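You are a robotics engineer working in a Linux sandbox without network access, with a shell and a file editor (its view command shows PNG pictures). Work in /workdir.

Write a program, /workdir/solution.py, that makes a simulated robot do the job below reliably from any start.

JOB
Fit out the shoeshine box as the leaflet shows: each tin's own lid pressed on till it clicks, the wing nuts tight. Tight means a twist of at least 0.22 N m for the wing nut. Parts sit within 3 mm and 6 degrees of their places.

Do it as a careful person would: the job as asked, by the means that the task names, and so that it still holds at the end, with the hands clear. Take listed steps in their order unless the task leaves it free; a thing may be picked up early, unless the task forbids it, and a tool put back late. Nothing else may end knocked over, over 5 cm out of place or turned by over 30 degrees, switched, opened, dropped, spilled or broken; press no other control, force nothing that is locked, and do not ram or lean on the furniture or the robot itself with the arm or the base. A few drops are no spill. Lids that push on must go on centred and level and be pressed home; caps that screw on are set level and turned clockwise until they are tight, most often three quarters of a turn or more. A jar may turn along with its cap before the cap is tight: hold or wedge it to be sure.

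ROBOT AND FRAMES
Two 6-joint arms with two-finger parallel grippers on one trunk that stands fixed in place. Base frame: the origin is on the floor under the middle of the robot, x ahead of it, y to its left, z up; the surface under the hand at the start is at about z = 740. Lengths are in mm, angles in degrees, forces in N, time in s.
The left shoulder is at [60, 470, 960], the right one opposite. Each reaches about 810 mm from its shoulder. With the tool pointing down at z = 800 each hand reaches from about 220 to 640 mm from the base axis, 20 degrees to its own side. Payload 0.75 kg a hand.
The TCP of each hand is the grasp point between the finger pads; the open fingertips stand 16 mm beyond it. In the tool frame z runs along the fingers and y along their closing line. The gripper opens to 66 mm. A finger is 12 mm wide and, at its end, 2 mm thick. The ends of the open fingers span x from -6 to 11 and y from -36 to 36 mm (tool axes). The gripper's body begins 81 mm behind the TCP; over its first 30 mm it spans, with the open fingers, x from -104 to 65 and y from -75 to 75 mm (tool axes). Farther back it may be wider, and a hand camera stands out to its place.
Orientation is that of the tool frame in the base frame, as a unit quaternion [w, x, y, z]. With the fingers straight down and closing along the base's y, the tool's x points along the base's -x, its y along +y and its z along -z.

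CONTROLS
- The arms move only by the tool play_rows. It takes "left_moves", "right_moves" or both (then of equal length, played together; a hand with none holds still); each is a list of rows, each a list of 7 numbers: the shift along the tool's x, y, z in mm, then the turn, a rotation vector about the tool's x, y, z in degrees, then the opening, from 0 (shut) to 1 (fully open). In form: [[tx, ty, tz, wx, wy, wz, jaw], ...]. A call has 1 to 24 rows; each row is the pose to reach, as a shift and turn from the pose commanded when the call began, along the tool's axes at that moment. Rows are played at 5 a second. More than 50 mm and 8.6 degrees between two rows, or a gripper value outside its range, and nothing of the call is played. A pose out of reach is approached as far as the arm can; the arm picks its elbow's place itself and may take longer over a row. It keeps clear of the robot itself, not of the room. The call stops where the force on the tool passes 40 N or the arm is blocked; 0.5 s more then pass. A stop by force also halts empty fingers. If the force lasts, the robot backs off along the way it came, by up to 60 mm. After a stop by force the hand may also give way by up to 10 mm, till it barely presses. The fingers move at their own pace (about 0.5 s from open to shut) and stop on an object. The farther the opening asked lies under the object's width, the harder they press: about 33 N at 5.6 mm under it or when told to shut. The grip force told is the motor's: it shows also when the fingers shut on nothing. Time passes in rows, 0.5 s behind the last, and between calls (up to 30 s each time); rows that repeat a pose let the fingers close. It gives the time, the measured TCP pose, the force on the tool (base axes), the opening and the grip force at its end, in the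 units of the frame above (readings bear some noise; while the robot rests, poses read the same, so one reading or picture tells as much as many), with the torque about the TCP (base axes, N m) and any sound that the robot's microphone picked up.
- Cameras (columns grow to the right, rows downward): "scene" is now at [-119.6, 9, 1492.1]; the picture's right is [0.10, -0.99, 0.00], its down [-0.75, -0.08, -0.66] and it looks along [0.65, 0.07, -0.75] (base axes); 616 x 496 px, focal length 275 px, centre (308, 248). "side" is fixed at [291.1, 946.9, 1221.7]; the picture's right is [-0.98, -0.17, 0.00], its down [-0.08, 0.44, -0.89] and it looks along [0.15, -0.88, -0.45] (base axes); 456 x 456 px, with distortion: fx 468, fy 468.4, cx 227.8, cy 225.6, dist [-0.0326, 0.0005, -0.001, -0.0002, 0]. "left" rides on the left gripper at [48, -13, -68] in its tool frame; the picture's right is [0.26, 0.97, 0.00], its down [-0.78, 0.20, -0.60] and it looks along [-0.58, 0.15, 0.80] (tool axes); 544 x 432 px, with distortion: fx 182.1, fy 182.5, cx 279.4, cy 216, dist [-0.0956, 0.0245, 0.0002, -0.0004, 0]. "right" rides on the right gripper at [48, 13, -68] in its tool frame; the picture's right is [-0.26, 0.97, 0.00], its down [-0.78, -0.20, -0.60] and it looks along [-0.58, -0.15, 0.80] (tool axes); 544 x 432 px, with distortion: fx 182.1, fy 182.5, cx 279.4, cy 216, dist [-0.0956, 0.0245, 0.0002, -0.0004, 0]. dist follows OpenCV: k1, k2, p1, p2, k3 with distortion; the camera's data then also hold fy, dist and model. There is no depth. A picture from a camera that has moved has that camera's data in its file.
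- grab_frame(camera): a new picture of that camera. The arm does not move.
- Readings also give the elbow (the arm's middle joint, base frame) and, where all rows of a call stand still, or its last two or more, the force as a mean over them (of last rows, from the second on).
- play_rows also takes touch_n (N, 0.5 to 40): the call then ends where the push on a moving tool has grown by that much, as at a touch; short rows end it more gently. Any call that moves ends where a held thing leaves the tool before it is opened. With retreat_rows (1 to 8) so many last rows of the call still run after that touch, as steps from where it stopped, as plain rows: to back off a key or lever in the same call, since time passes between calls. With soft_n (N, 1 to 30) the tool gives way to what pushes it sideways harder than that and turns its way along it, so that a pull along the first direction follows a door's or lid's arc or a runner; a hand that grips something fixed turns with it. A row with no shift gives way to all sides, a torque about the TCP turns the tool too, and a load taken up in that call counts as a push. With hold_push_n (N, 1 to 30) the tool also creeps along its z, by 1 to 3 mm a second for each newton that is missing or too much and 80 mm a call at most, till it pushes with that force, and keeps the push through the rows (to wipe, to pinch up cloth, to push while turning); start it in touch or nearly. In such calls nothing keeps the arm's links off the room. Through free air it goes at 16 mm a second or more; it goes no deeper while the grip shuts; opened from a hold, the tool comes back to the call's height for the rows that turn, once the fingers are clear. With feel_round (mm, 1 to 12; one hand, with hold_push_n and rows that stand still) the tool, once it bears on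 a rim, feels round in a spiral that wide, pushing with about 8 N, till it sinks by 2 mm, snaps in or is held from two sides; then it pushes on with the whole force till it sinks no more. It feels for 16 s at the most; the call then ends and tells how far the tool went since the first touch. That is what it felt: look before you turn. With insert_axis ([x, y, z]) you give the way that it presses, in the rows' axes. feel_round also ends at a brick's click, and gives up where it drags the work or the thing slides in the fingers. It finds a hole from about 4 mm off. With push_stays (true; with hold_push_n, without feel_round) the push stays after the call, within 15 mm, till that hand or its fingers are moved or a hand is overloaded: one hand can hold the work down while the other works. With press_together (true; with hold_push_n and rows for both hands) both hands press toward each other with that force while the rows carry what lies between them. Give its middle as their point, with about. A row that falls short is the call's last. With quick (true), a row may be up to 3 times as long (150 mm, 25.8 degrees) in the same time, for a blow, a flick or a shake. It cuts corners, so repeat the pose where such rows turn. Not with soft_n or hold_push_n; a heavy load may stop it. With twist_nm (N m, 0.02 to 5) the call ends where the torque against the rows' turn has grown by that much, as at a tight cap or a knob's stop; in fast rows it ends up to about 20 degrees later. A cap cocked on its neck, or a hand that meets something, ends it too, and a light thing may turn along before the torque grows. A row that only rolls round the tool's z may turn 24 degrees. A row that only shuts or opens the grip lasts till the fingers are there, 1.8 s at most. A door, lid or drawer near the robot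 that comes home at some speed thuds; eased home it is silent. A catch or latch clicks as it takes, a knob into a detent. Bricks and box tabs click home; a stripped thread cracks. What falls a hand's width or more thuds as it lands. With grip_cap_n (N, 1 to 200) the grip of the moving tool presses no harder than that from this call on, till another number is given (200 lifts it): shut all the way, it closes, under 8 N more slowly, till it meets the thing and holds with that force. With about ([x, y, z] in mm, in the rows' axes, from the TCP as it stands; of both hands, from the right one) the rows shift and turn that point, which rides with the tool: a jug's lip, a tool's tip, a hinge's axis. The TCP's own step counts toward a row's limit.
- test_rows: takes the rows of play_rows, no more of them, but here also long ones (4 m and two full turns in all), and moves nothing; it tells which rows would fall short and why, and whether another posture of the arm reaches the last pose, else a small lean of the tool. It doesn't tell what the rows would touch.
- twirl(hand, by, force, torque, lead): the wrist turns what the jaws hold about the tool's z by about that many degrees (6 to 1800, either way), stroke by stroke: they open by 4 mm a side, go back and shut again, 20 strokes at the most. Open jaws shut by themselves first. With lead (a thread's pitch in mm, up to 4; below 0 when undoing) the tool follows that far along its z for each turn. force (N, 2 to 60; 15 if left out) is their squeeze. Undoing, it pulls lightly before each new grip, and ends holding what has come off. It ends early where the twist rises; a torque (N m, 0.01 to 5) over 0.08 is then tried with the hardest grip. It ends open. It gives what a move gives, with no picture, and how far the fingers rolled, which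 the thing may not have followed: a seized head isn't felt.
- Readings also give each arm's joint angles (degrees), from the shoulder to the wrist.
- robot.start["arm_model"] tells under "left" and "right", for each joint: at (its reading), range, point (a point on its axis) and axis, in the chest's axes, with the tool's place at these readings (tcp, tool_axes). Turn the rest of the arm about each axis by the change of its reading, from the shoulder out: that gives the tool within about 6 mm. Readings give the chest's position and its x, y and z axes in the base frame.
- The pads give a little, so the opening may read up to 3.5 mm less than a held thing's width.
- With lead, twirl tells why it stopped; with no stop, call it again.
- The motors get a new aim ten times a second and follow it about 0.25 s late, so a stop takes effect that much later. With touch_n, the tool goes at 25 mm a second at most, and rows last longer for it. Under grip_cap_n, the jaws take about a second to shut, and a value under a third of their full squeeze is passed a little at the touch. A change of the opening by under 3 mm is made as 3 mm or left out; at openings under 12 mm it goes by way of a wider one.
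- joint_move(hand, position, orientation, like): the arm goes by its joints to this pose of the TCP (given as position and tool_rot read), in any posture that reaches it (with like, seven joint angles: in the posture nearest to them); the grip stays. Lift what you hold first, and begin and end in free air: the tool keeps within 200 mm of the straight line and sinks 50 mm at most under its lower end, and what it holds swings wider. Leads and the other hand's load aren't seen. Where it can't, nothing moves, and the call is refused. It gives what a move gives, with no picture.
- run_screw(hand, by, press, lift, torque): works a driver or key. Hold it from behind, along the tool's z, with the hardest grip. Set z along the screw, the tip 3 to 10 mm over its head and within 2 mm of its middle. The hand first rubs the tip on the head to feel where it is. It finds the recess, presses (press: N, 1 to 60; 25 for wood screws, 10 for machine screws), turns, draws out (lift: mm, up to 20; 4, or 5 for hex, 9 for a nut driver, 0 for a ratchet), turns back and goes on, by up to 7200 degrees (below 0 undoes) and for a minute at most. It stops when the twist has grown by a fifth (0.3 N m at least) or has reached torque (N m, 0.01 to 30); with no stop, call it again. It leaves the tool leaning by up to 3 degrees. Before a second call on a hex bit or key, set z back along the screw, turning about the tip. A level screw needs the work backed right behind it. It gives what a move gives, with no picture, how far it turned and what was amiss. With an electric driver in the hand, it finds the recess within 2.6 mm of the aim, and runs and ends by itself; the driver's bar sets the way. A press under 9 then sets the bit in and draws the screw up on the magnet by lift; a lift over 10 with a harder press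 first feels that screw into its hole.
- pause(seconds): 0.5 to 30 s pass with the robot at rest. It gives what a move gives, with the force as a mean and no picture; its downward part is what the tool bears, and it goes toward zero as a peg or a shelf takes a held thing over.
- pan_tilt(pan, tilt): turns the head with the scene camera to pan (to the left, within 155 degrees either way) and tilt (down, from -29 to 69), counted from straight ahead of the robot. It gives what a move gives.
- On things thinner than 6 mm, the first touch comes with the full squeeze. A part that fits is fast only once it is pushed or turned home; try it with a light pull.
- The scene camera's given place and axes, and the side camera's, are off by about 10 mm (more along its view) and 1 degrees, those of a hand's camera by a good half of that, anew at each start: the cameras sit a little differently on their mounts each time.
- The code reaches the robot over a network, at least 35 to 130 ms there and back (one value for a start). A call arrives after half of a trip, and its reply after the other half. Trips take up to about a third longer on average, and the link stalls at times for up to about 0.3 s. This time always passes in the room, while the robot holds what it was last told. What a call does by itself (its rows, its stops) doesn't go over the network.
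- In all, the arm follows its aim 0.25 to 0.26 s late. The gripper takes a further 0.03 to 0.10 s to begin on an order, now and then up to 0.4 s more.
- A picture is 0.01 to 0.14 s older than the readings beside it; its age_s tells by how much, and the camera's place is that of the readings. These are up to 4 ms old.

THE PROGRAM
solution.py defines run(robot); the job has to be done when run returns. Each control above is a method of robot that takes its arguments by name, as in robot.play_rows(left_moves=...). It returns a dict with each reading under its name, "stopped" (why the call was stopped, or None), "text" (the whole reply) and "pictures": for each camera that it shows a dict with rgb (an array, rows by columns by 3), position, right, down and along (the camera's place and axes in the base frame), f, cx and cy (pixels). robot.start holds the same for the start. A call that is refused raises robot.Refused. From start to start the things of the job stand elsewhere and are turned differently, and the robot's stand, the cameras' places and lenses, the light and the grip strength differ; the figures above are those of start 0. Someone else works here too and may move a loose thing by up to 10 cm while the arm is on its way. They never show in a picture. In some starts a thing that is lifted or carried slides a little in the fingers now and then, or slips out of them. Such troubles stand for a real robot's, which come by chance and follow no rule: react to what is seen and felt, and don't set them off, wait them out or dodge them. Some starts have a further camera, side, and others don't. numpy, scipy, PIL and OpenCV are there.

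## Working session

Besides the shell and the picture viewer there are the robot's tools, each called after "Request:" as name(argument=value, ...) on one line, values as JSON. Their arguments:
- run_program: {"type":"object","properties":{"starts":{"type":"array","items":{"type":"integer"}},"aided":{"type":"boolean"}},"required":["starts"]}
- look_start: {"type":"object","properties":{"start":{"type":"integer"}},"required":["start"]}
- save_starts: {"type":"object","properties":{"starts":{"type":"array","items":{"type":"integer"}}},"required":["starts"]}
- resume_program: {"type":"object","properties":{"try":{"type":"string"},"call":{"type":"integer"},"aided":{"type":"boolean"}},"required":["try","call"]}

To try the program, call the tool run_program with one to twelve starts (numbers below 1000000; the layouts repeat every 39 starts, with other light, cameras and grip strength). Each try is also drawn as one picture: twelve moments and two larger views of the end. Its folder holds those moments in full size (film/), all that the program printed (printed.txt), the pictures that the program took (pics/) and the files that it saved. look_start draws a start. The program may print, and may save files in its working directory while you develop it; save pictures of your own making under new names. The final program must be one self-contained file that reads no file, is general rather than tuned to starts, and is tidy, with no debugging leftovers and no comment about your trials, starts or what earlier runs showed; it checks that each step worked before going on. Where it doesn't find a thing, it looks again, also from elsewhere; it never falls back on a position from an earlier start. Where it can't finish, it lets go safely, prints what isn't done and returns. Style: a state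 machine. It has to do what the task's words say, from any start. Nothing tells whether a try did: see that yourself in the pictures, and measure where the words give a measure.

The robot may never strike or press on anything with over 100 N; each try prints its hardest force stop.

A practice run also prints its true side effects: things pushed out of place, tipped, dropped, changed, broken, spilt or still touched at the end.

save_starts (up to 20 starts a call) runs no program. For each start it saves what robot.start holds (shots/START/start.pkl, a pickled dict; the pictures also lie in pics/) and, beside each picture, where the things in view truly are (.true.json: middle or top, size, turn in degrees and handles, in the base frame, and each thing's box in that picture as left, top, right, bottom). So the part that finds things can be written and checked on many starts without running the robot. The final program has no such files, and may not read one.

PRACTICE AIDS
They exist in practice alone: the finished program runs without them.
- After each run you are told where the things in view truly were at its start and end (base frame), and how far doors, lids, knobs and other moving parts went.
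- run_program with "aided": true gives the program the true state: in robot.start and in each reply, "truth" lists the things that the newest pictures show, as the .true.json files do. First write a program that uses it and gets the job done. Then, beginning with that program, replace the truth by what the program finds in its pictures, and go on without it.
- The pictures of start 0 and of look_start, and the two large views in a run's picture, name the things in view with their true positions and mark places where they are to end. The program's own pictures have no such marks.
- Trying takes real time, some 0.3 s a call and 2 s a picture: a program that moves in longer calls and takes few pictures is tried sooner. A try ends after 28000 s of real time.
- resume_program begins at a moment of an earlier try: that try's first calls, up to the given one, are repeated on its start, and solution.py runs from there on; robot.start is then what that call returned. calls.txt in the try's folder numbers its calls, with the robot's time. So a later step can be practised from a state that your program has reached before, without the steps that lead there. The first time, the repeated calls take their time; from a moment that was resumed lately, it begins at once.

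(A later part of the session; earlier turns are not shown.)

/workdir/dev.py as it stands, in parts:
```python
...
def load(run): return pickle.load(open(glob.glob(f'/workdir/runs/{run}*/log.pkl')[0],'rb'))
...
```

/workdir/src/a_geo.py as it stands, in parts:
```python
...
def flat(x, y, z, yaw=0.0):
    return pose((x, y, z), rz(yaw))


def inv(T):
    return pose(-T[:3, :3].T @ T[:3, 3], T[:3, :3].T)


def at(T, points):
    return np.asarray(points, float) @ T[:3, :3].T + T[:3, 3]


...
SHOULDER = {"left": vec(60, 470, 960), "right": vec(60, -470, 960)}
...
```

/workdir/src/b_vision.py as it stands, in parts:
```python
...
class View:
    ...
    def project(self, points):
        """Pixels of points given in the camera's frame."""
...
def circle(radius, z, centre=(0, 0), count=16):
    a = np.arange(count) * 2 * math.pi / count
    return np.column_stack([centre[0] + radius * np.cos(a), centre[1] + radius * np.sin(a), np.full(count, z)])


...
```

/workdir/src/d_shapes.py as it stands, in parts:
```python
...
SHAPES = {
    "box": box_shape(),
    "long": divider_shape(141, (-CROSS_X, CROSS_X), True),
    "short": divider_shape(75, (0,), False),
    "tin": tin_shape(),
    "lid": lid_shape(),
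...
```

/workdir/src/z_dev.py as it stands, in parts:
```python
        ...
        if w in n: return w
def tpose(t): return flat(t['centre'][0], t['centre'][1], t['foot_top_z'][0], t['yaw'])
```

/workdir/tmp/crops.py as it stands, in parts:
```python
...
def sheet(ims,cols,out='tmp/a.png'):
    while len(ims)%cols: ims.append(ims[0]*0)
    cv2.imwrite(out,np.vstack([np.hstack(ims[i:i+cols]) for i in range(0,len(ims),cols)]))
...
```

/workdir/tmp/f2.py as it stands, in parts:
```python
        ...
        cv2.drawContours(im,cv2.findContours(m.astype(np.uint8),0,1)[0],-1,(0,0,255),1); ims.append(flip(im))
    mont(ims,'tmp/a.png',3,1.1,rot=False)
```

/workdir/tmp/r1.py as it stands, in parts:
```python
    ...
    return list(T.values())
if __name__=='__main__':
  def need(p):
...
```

```bash
cd /workdir && cat tmp/r1.py | head -20; cat > tmp/lay.py <<'E'
from dev import *
def kind_of(n):
    for w in ('box', 'long', 'short', 'lid', 'tin', 'bottle', 'dauber', 'bar', 'pad'):
        if w in n: return w
def truth(st):
    d={}
    for f in glob.glob(f'/workdir/shots/{st}/**/*.true.json',recursive=True):
        j=json.load(open(f)); j=j['things'] if isinstance(j,dict) else j
        for t in j: d[(t['name'],round(t['centre'][0]),round(t['centre'][1]))]=t
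    return list(d.values())
def tpose(t): return flat(t['centre'][0], t['centre'][1], t['foot_top_z'][0], t['yaw'])
if __name__=='__main__':
    tiles=[]
    for st in range(39):
        im=np.full((170,250,3),255,np.uint8); px=lambda p:(np.c_[125-p[:,1]/5,170-(p[:,0]-100)/4.0*0.8-10]*16).astype(np.int32)
        for h in SHOULDER: cv2.polylines(im,[px(circle(584,0,SHOULDER[h][:2],60))],True,(200,200,200),1,cv2.LINE_AA,4)
        for t in truth(st):
            k=kind_of(t['name']); P=at(tpose(t),SHAPES[k].points); H=P[ConvexHull(P[:,:2]).vertices]
            col={'box':(0,100,200),'bar':(0,160,0),'bottle':(255,0,0),'dauber':(0,0,255),'lid':(150,150,150),'tin':(0,0,0)}.get(k,(150,0,150))
            cv2.polylines(im,[px(H)],True,col,1,cv2.LINE_AA,4)
            if k=='box': cv2.polylines(im,[px(at(tpose(t),[(-50,-76,0),(50,-76,0)]))],False,(0,0,0),2,cv2.LINE_AA,4)
        cv2.putText(im,str(st),(3,14),0,.5,(0,0,0)); im[-1]=0; im[:,-1]=0; tiles.append(im)
    tiles+=[tiles[0]*0]*3
    cv2.imwrite('tmp/a.png',np.vstack([np.hstack(tiles[i:i+7]) for i in range(0,42,7)]))
E
./py tmp/lay.py
```

```text
from dev import *
def truth(st):
    T={}
    for f in sorted(glob.glob(f'shots/{st}/**/*.true.json',recursive=True)):
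        d=json.load(open(f)); d=d['things'] if isinstance(d,dict) and 'things' in d else d
        for t in d: T[(t['name'],tuple(t['centre']))]=t
    return list(T.values())
if __name__=='__main__':
  def need(p):
    best=99
    for h in SIDE:
        d=np.array(p)-SHOULDER[h]; r=math.hypot(*d[:2])
        for t in range(0,95,5):
            if math.hypot(r-200*math.sin(math.radians(t)),d[2]+200*math.cos(math.radians(t)))<595: 
                if t<best: best=t
                break
    return best
  for st in range(39):
    T=truth(st); s=''
    for t in T:
```

View /workdir/tmp/a.png

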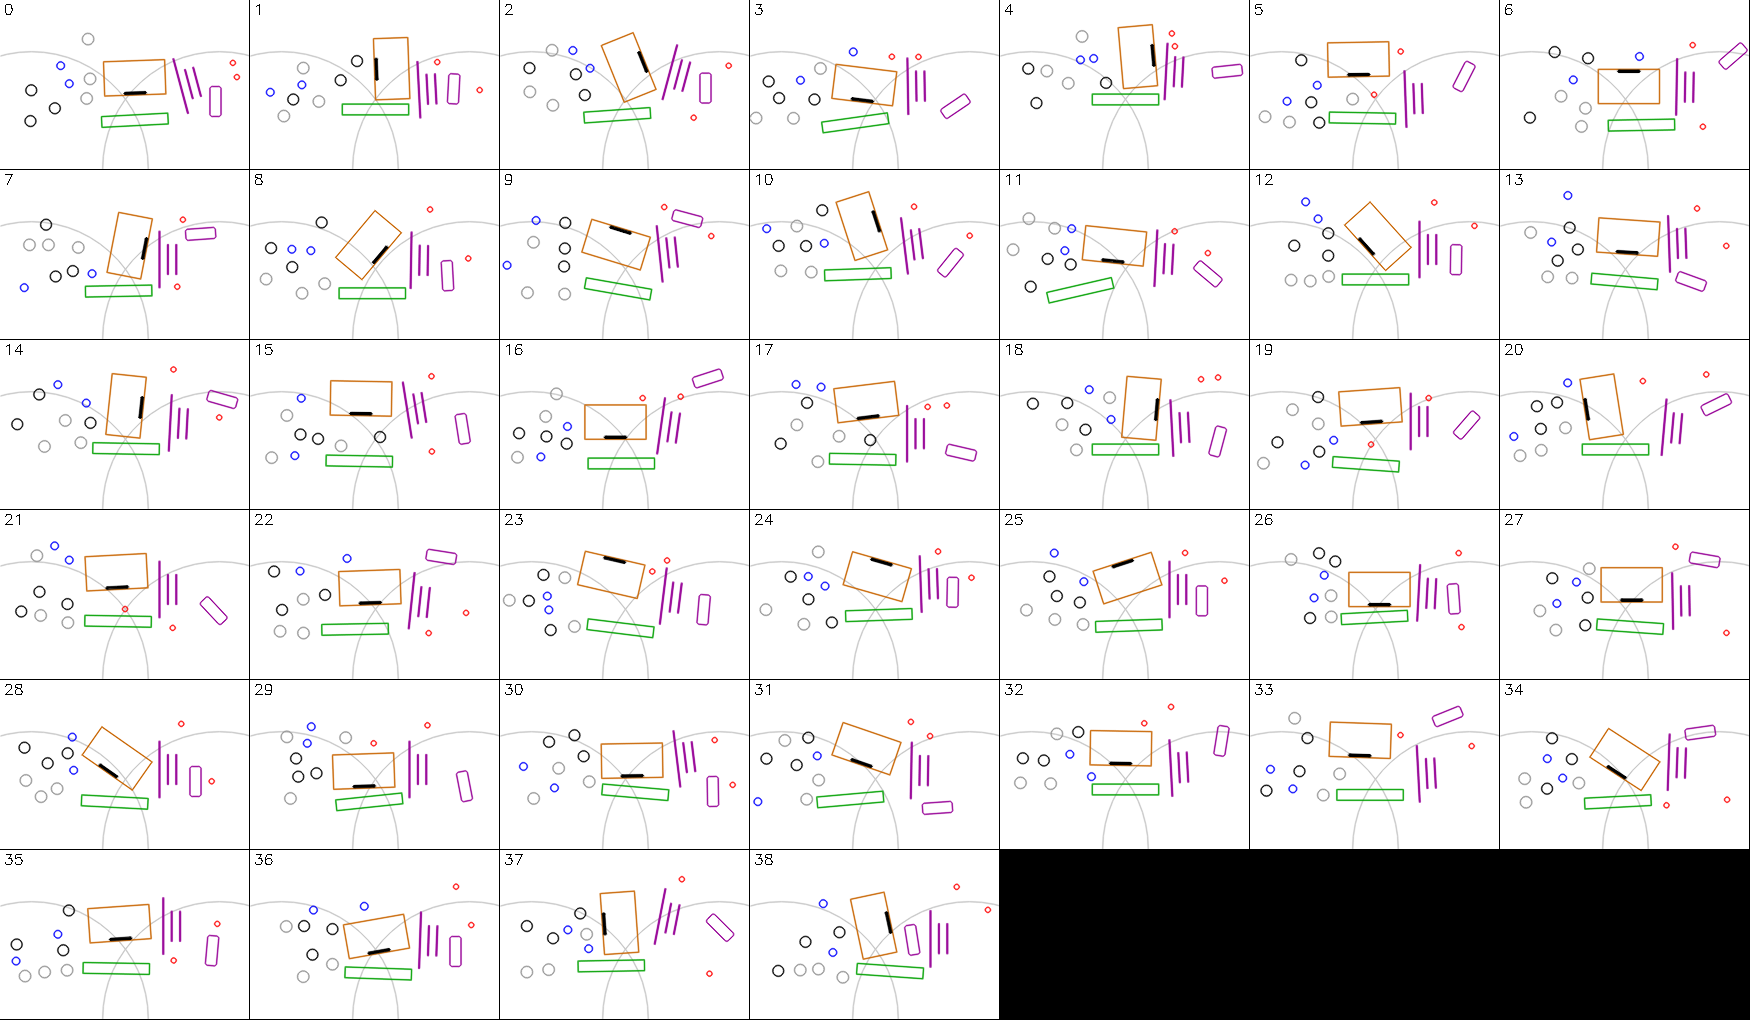

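```bash
cd /workdir
./py - <<'E'
import sys; sys.path.insert(0,'tmp')
from lay import *
for st in range(39):
    for t in truth(st):
        if 'pad' in t['name']: print(st,t['centre'],t['yaw'],t['foot_top_z'],end=' | ')
print(t)
ims=[]
for st in (22,16,33,9,7,27):
    f=glob.glob(f'shots/{st}/**/*scene.png',recursive=True)[0]; v=pic(f[:-4]); t=[t for t in truth(st) if 'pad' in t['name']][0]
    c=v.project(at(inv(v.read),t['centre'])).astype(int); a=cv2.copyMakeBorder(cv2.imread(f),90,90,90,90,0)
    ims.append(cv2.resize(a[c[1]+20:c[1]+160,c[0]+10:c[0]+170],None,fx=3.4,fy=3.4,interpolation=cv2.INTER_CUBIC))
cv2.imwrite('tmp/a.png',np.vstack([np.hstack(ims[:3]),np.hstack(ims[3:])]))
E
```

```text
0 [395.0, -450.0, 760.0] 0.0 [748.0, 773.0] | 1 [458.0, -391.0, 760.0] -3.0 [748.0, 773.0] | 2 [462.0, -400.0, 760.0] 0.0 [748.0, 773.0] | 3 [371.0, -400.0, 758.0] 124.0 [728.0, 789.0] | 4 [546.0, -509.0, 756.0] -84.0 [736.0, 776.0] | 5 [520.0, -443.0, 753.0] 153.0 [740.0, 765.0] | 6 [622.0, -538.0, 756.0] -49.0 [737.0, 775.0] | 7 [583.0, -376.0, 759.0] -86.0 [736.0, 783.0] | 8 [374.0, -360.0, 760.0] 3.0 [748.0, 773.0] | 9 [659.0, -309.0, 753.0] -105.0 [740.0, 765.0] | 10 [439.0, -375.0, 760.0] 141.0 [748.0, 773.0] | 11 [383.0, -412.0, 756.0] 50.0 [736.0, 777.0] | 12 [454.0, -403.0, 760.0] -1.0 [748.0, 773.0] | 13 [345.0, -328.0, 753.0] 70.0 [729.0, 776.0] | 14 [605.0, -484.0, 756.0] 74.0 [737.0, 776.0] | 15 [458.0, -436.0, 753.0] 9.0 [740.0, 765.0] | 16 [710.0, -412.0, 753.0] -72.0 [740.0, 765.0] | 17 [339.0, -428.0, 756.0] -103.0 [737.0, 775.0] | 18 [395.0, -461.0, 754.0] 165.0 [729.0, 778.0] | 19 [477.0, -456.0, 753.0] -41.0 [740.0, 765.0] | 20 [579.0, -454.0, 756.0] 116.0 [737.0, 776.0] | 21 [399.0, -441.0, 756.0] -137.0 [737.0, 776.0] | 22 [668.0, -329.0, 753.0] 81.0 [740.0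, 765.0] | 23 [404.0, -391.0, 760.0] -5.0 [748.0, 773.0] | 24 [491.0, -386.0, 760.0] -1.0 [748.0, 773.0] | 25 [448.0, -382.0, 760.0] 0.0 [748.0, 773.0] | 26 [458.0, -391.0, 760.0] 4.0 [748.0, 773.0] | 27 [653.0, -396.0, 753.0] 80.0 [740.0, 765.0] | 28 [395.0, -350.0, 760.0] 0.0 [748.0, 773.0] | 29 [371.0, -445.0, 753.0] 11.0 [740.0, 765.0] | 30 [345.0, -437.0, 760.0] 1.0 [748.0, 773.0] | 31 [263.0, -310.0, 753.0] 94.0 [740.0, 765.0] | 32 [598.0, -480.0, 752.0] -9.0 [729.0, 776.0] | 33 [720.0, -361.0, 753.0] 112.0 [740.0, 765.0] | 34 [639.0, -374.0, 752.0] 98.0 [729.0, 776.0] | 35 [399.0, -433.0, 753.0] -5.0 [740.0, 765.0] | 36 [395.0, -400.0, 760.0] 0.0 [748.0, 773.0] | 37 [514.0, -473.0, 753.0] 45.0 [740.0, 765.0] | 38 [453.0, -184.0, 753.0] -171.0 [740.0, 765.0] | {'name': 'neutral tin lid', 'centre': [307.0, 285.0, 745.0], 'size': [58.0, 58.0, 10.0], 'yaw': -94.0, 'tilt': 0, 'foot_top_z': [740.0, 750.0], 'box': [339, 133, 368, 160]}
```

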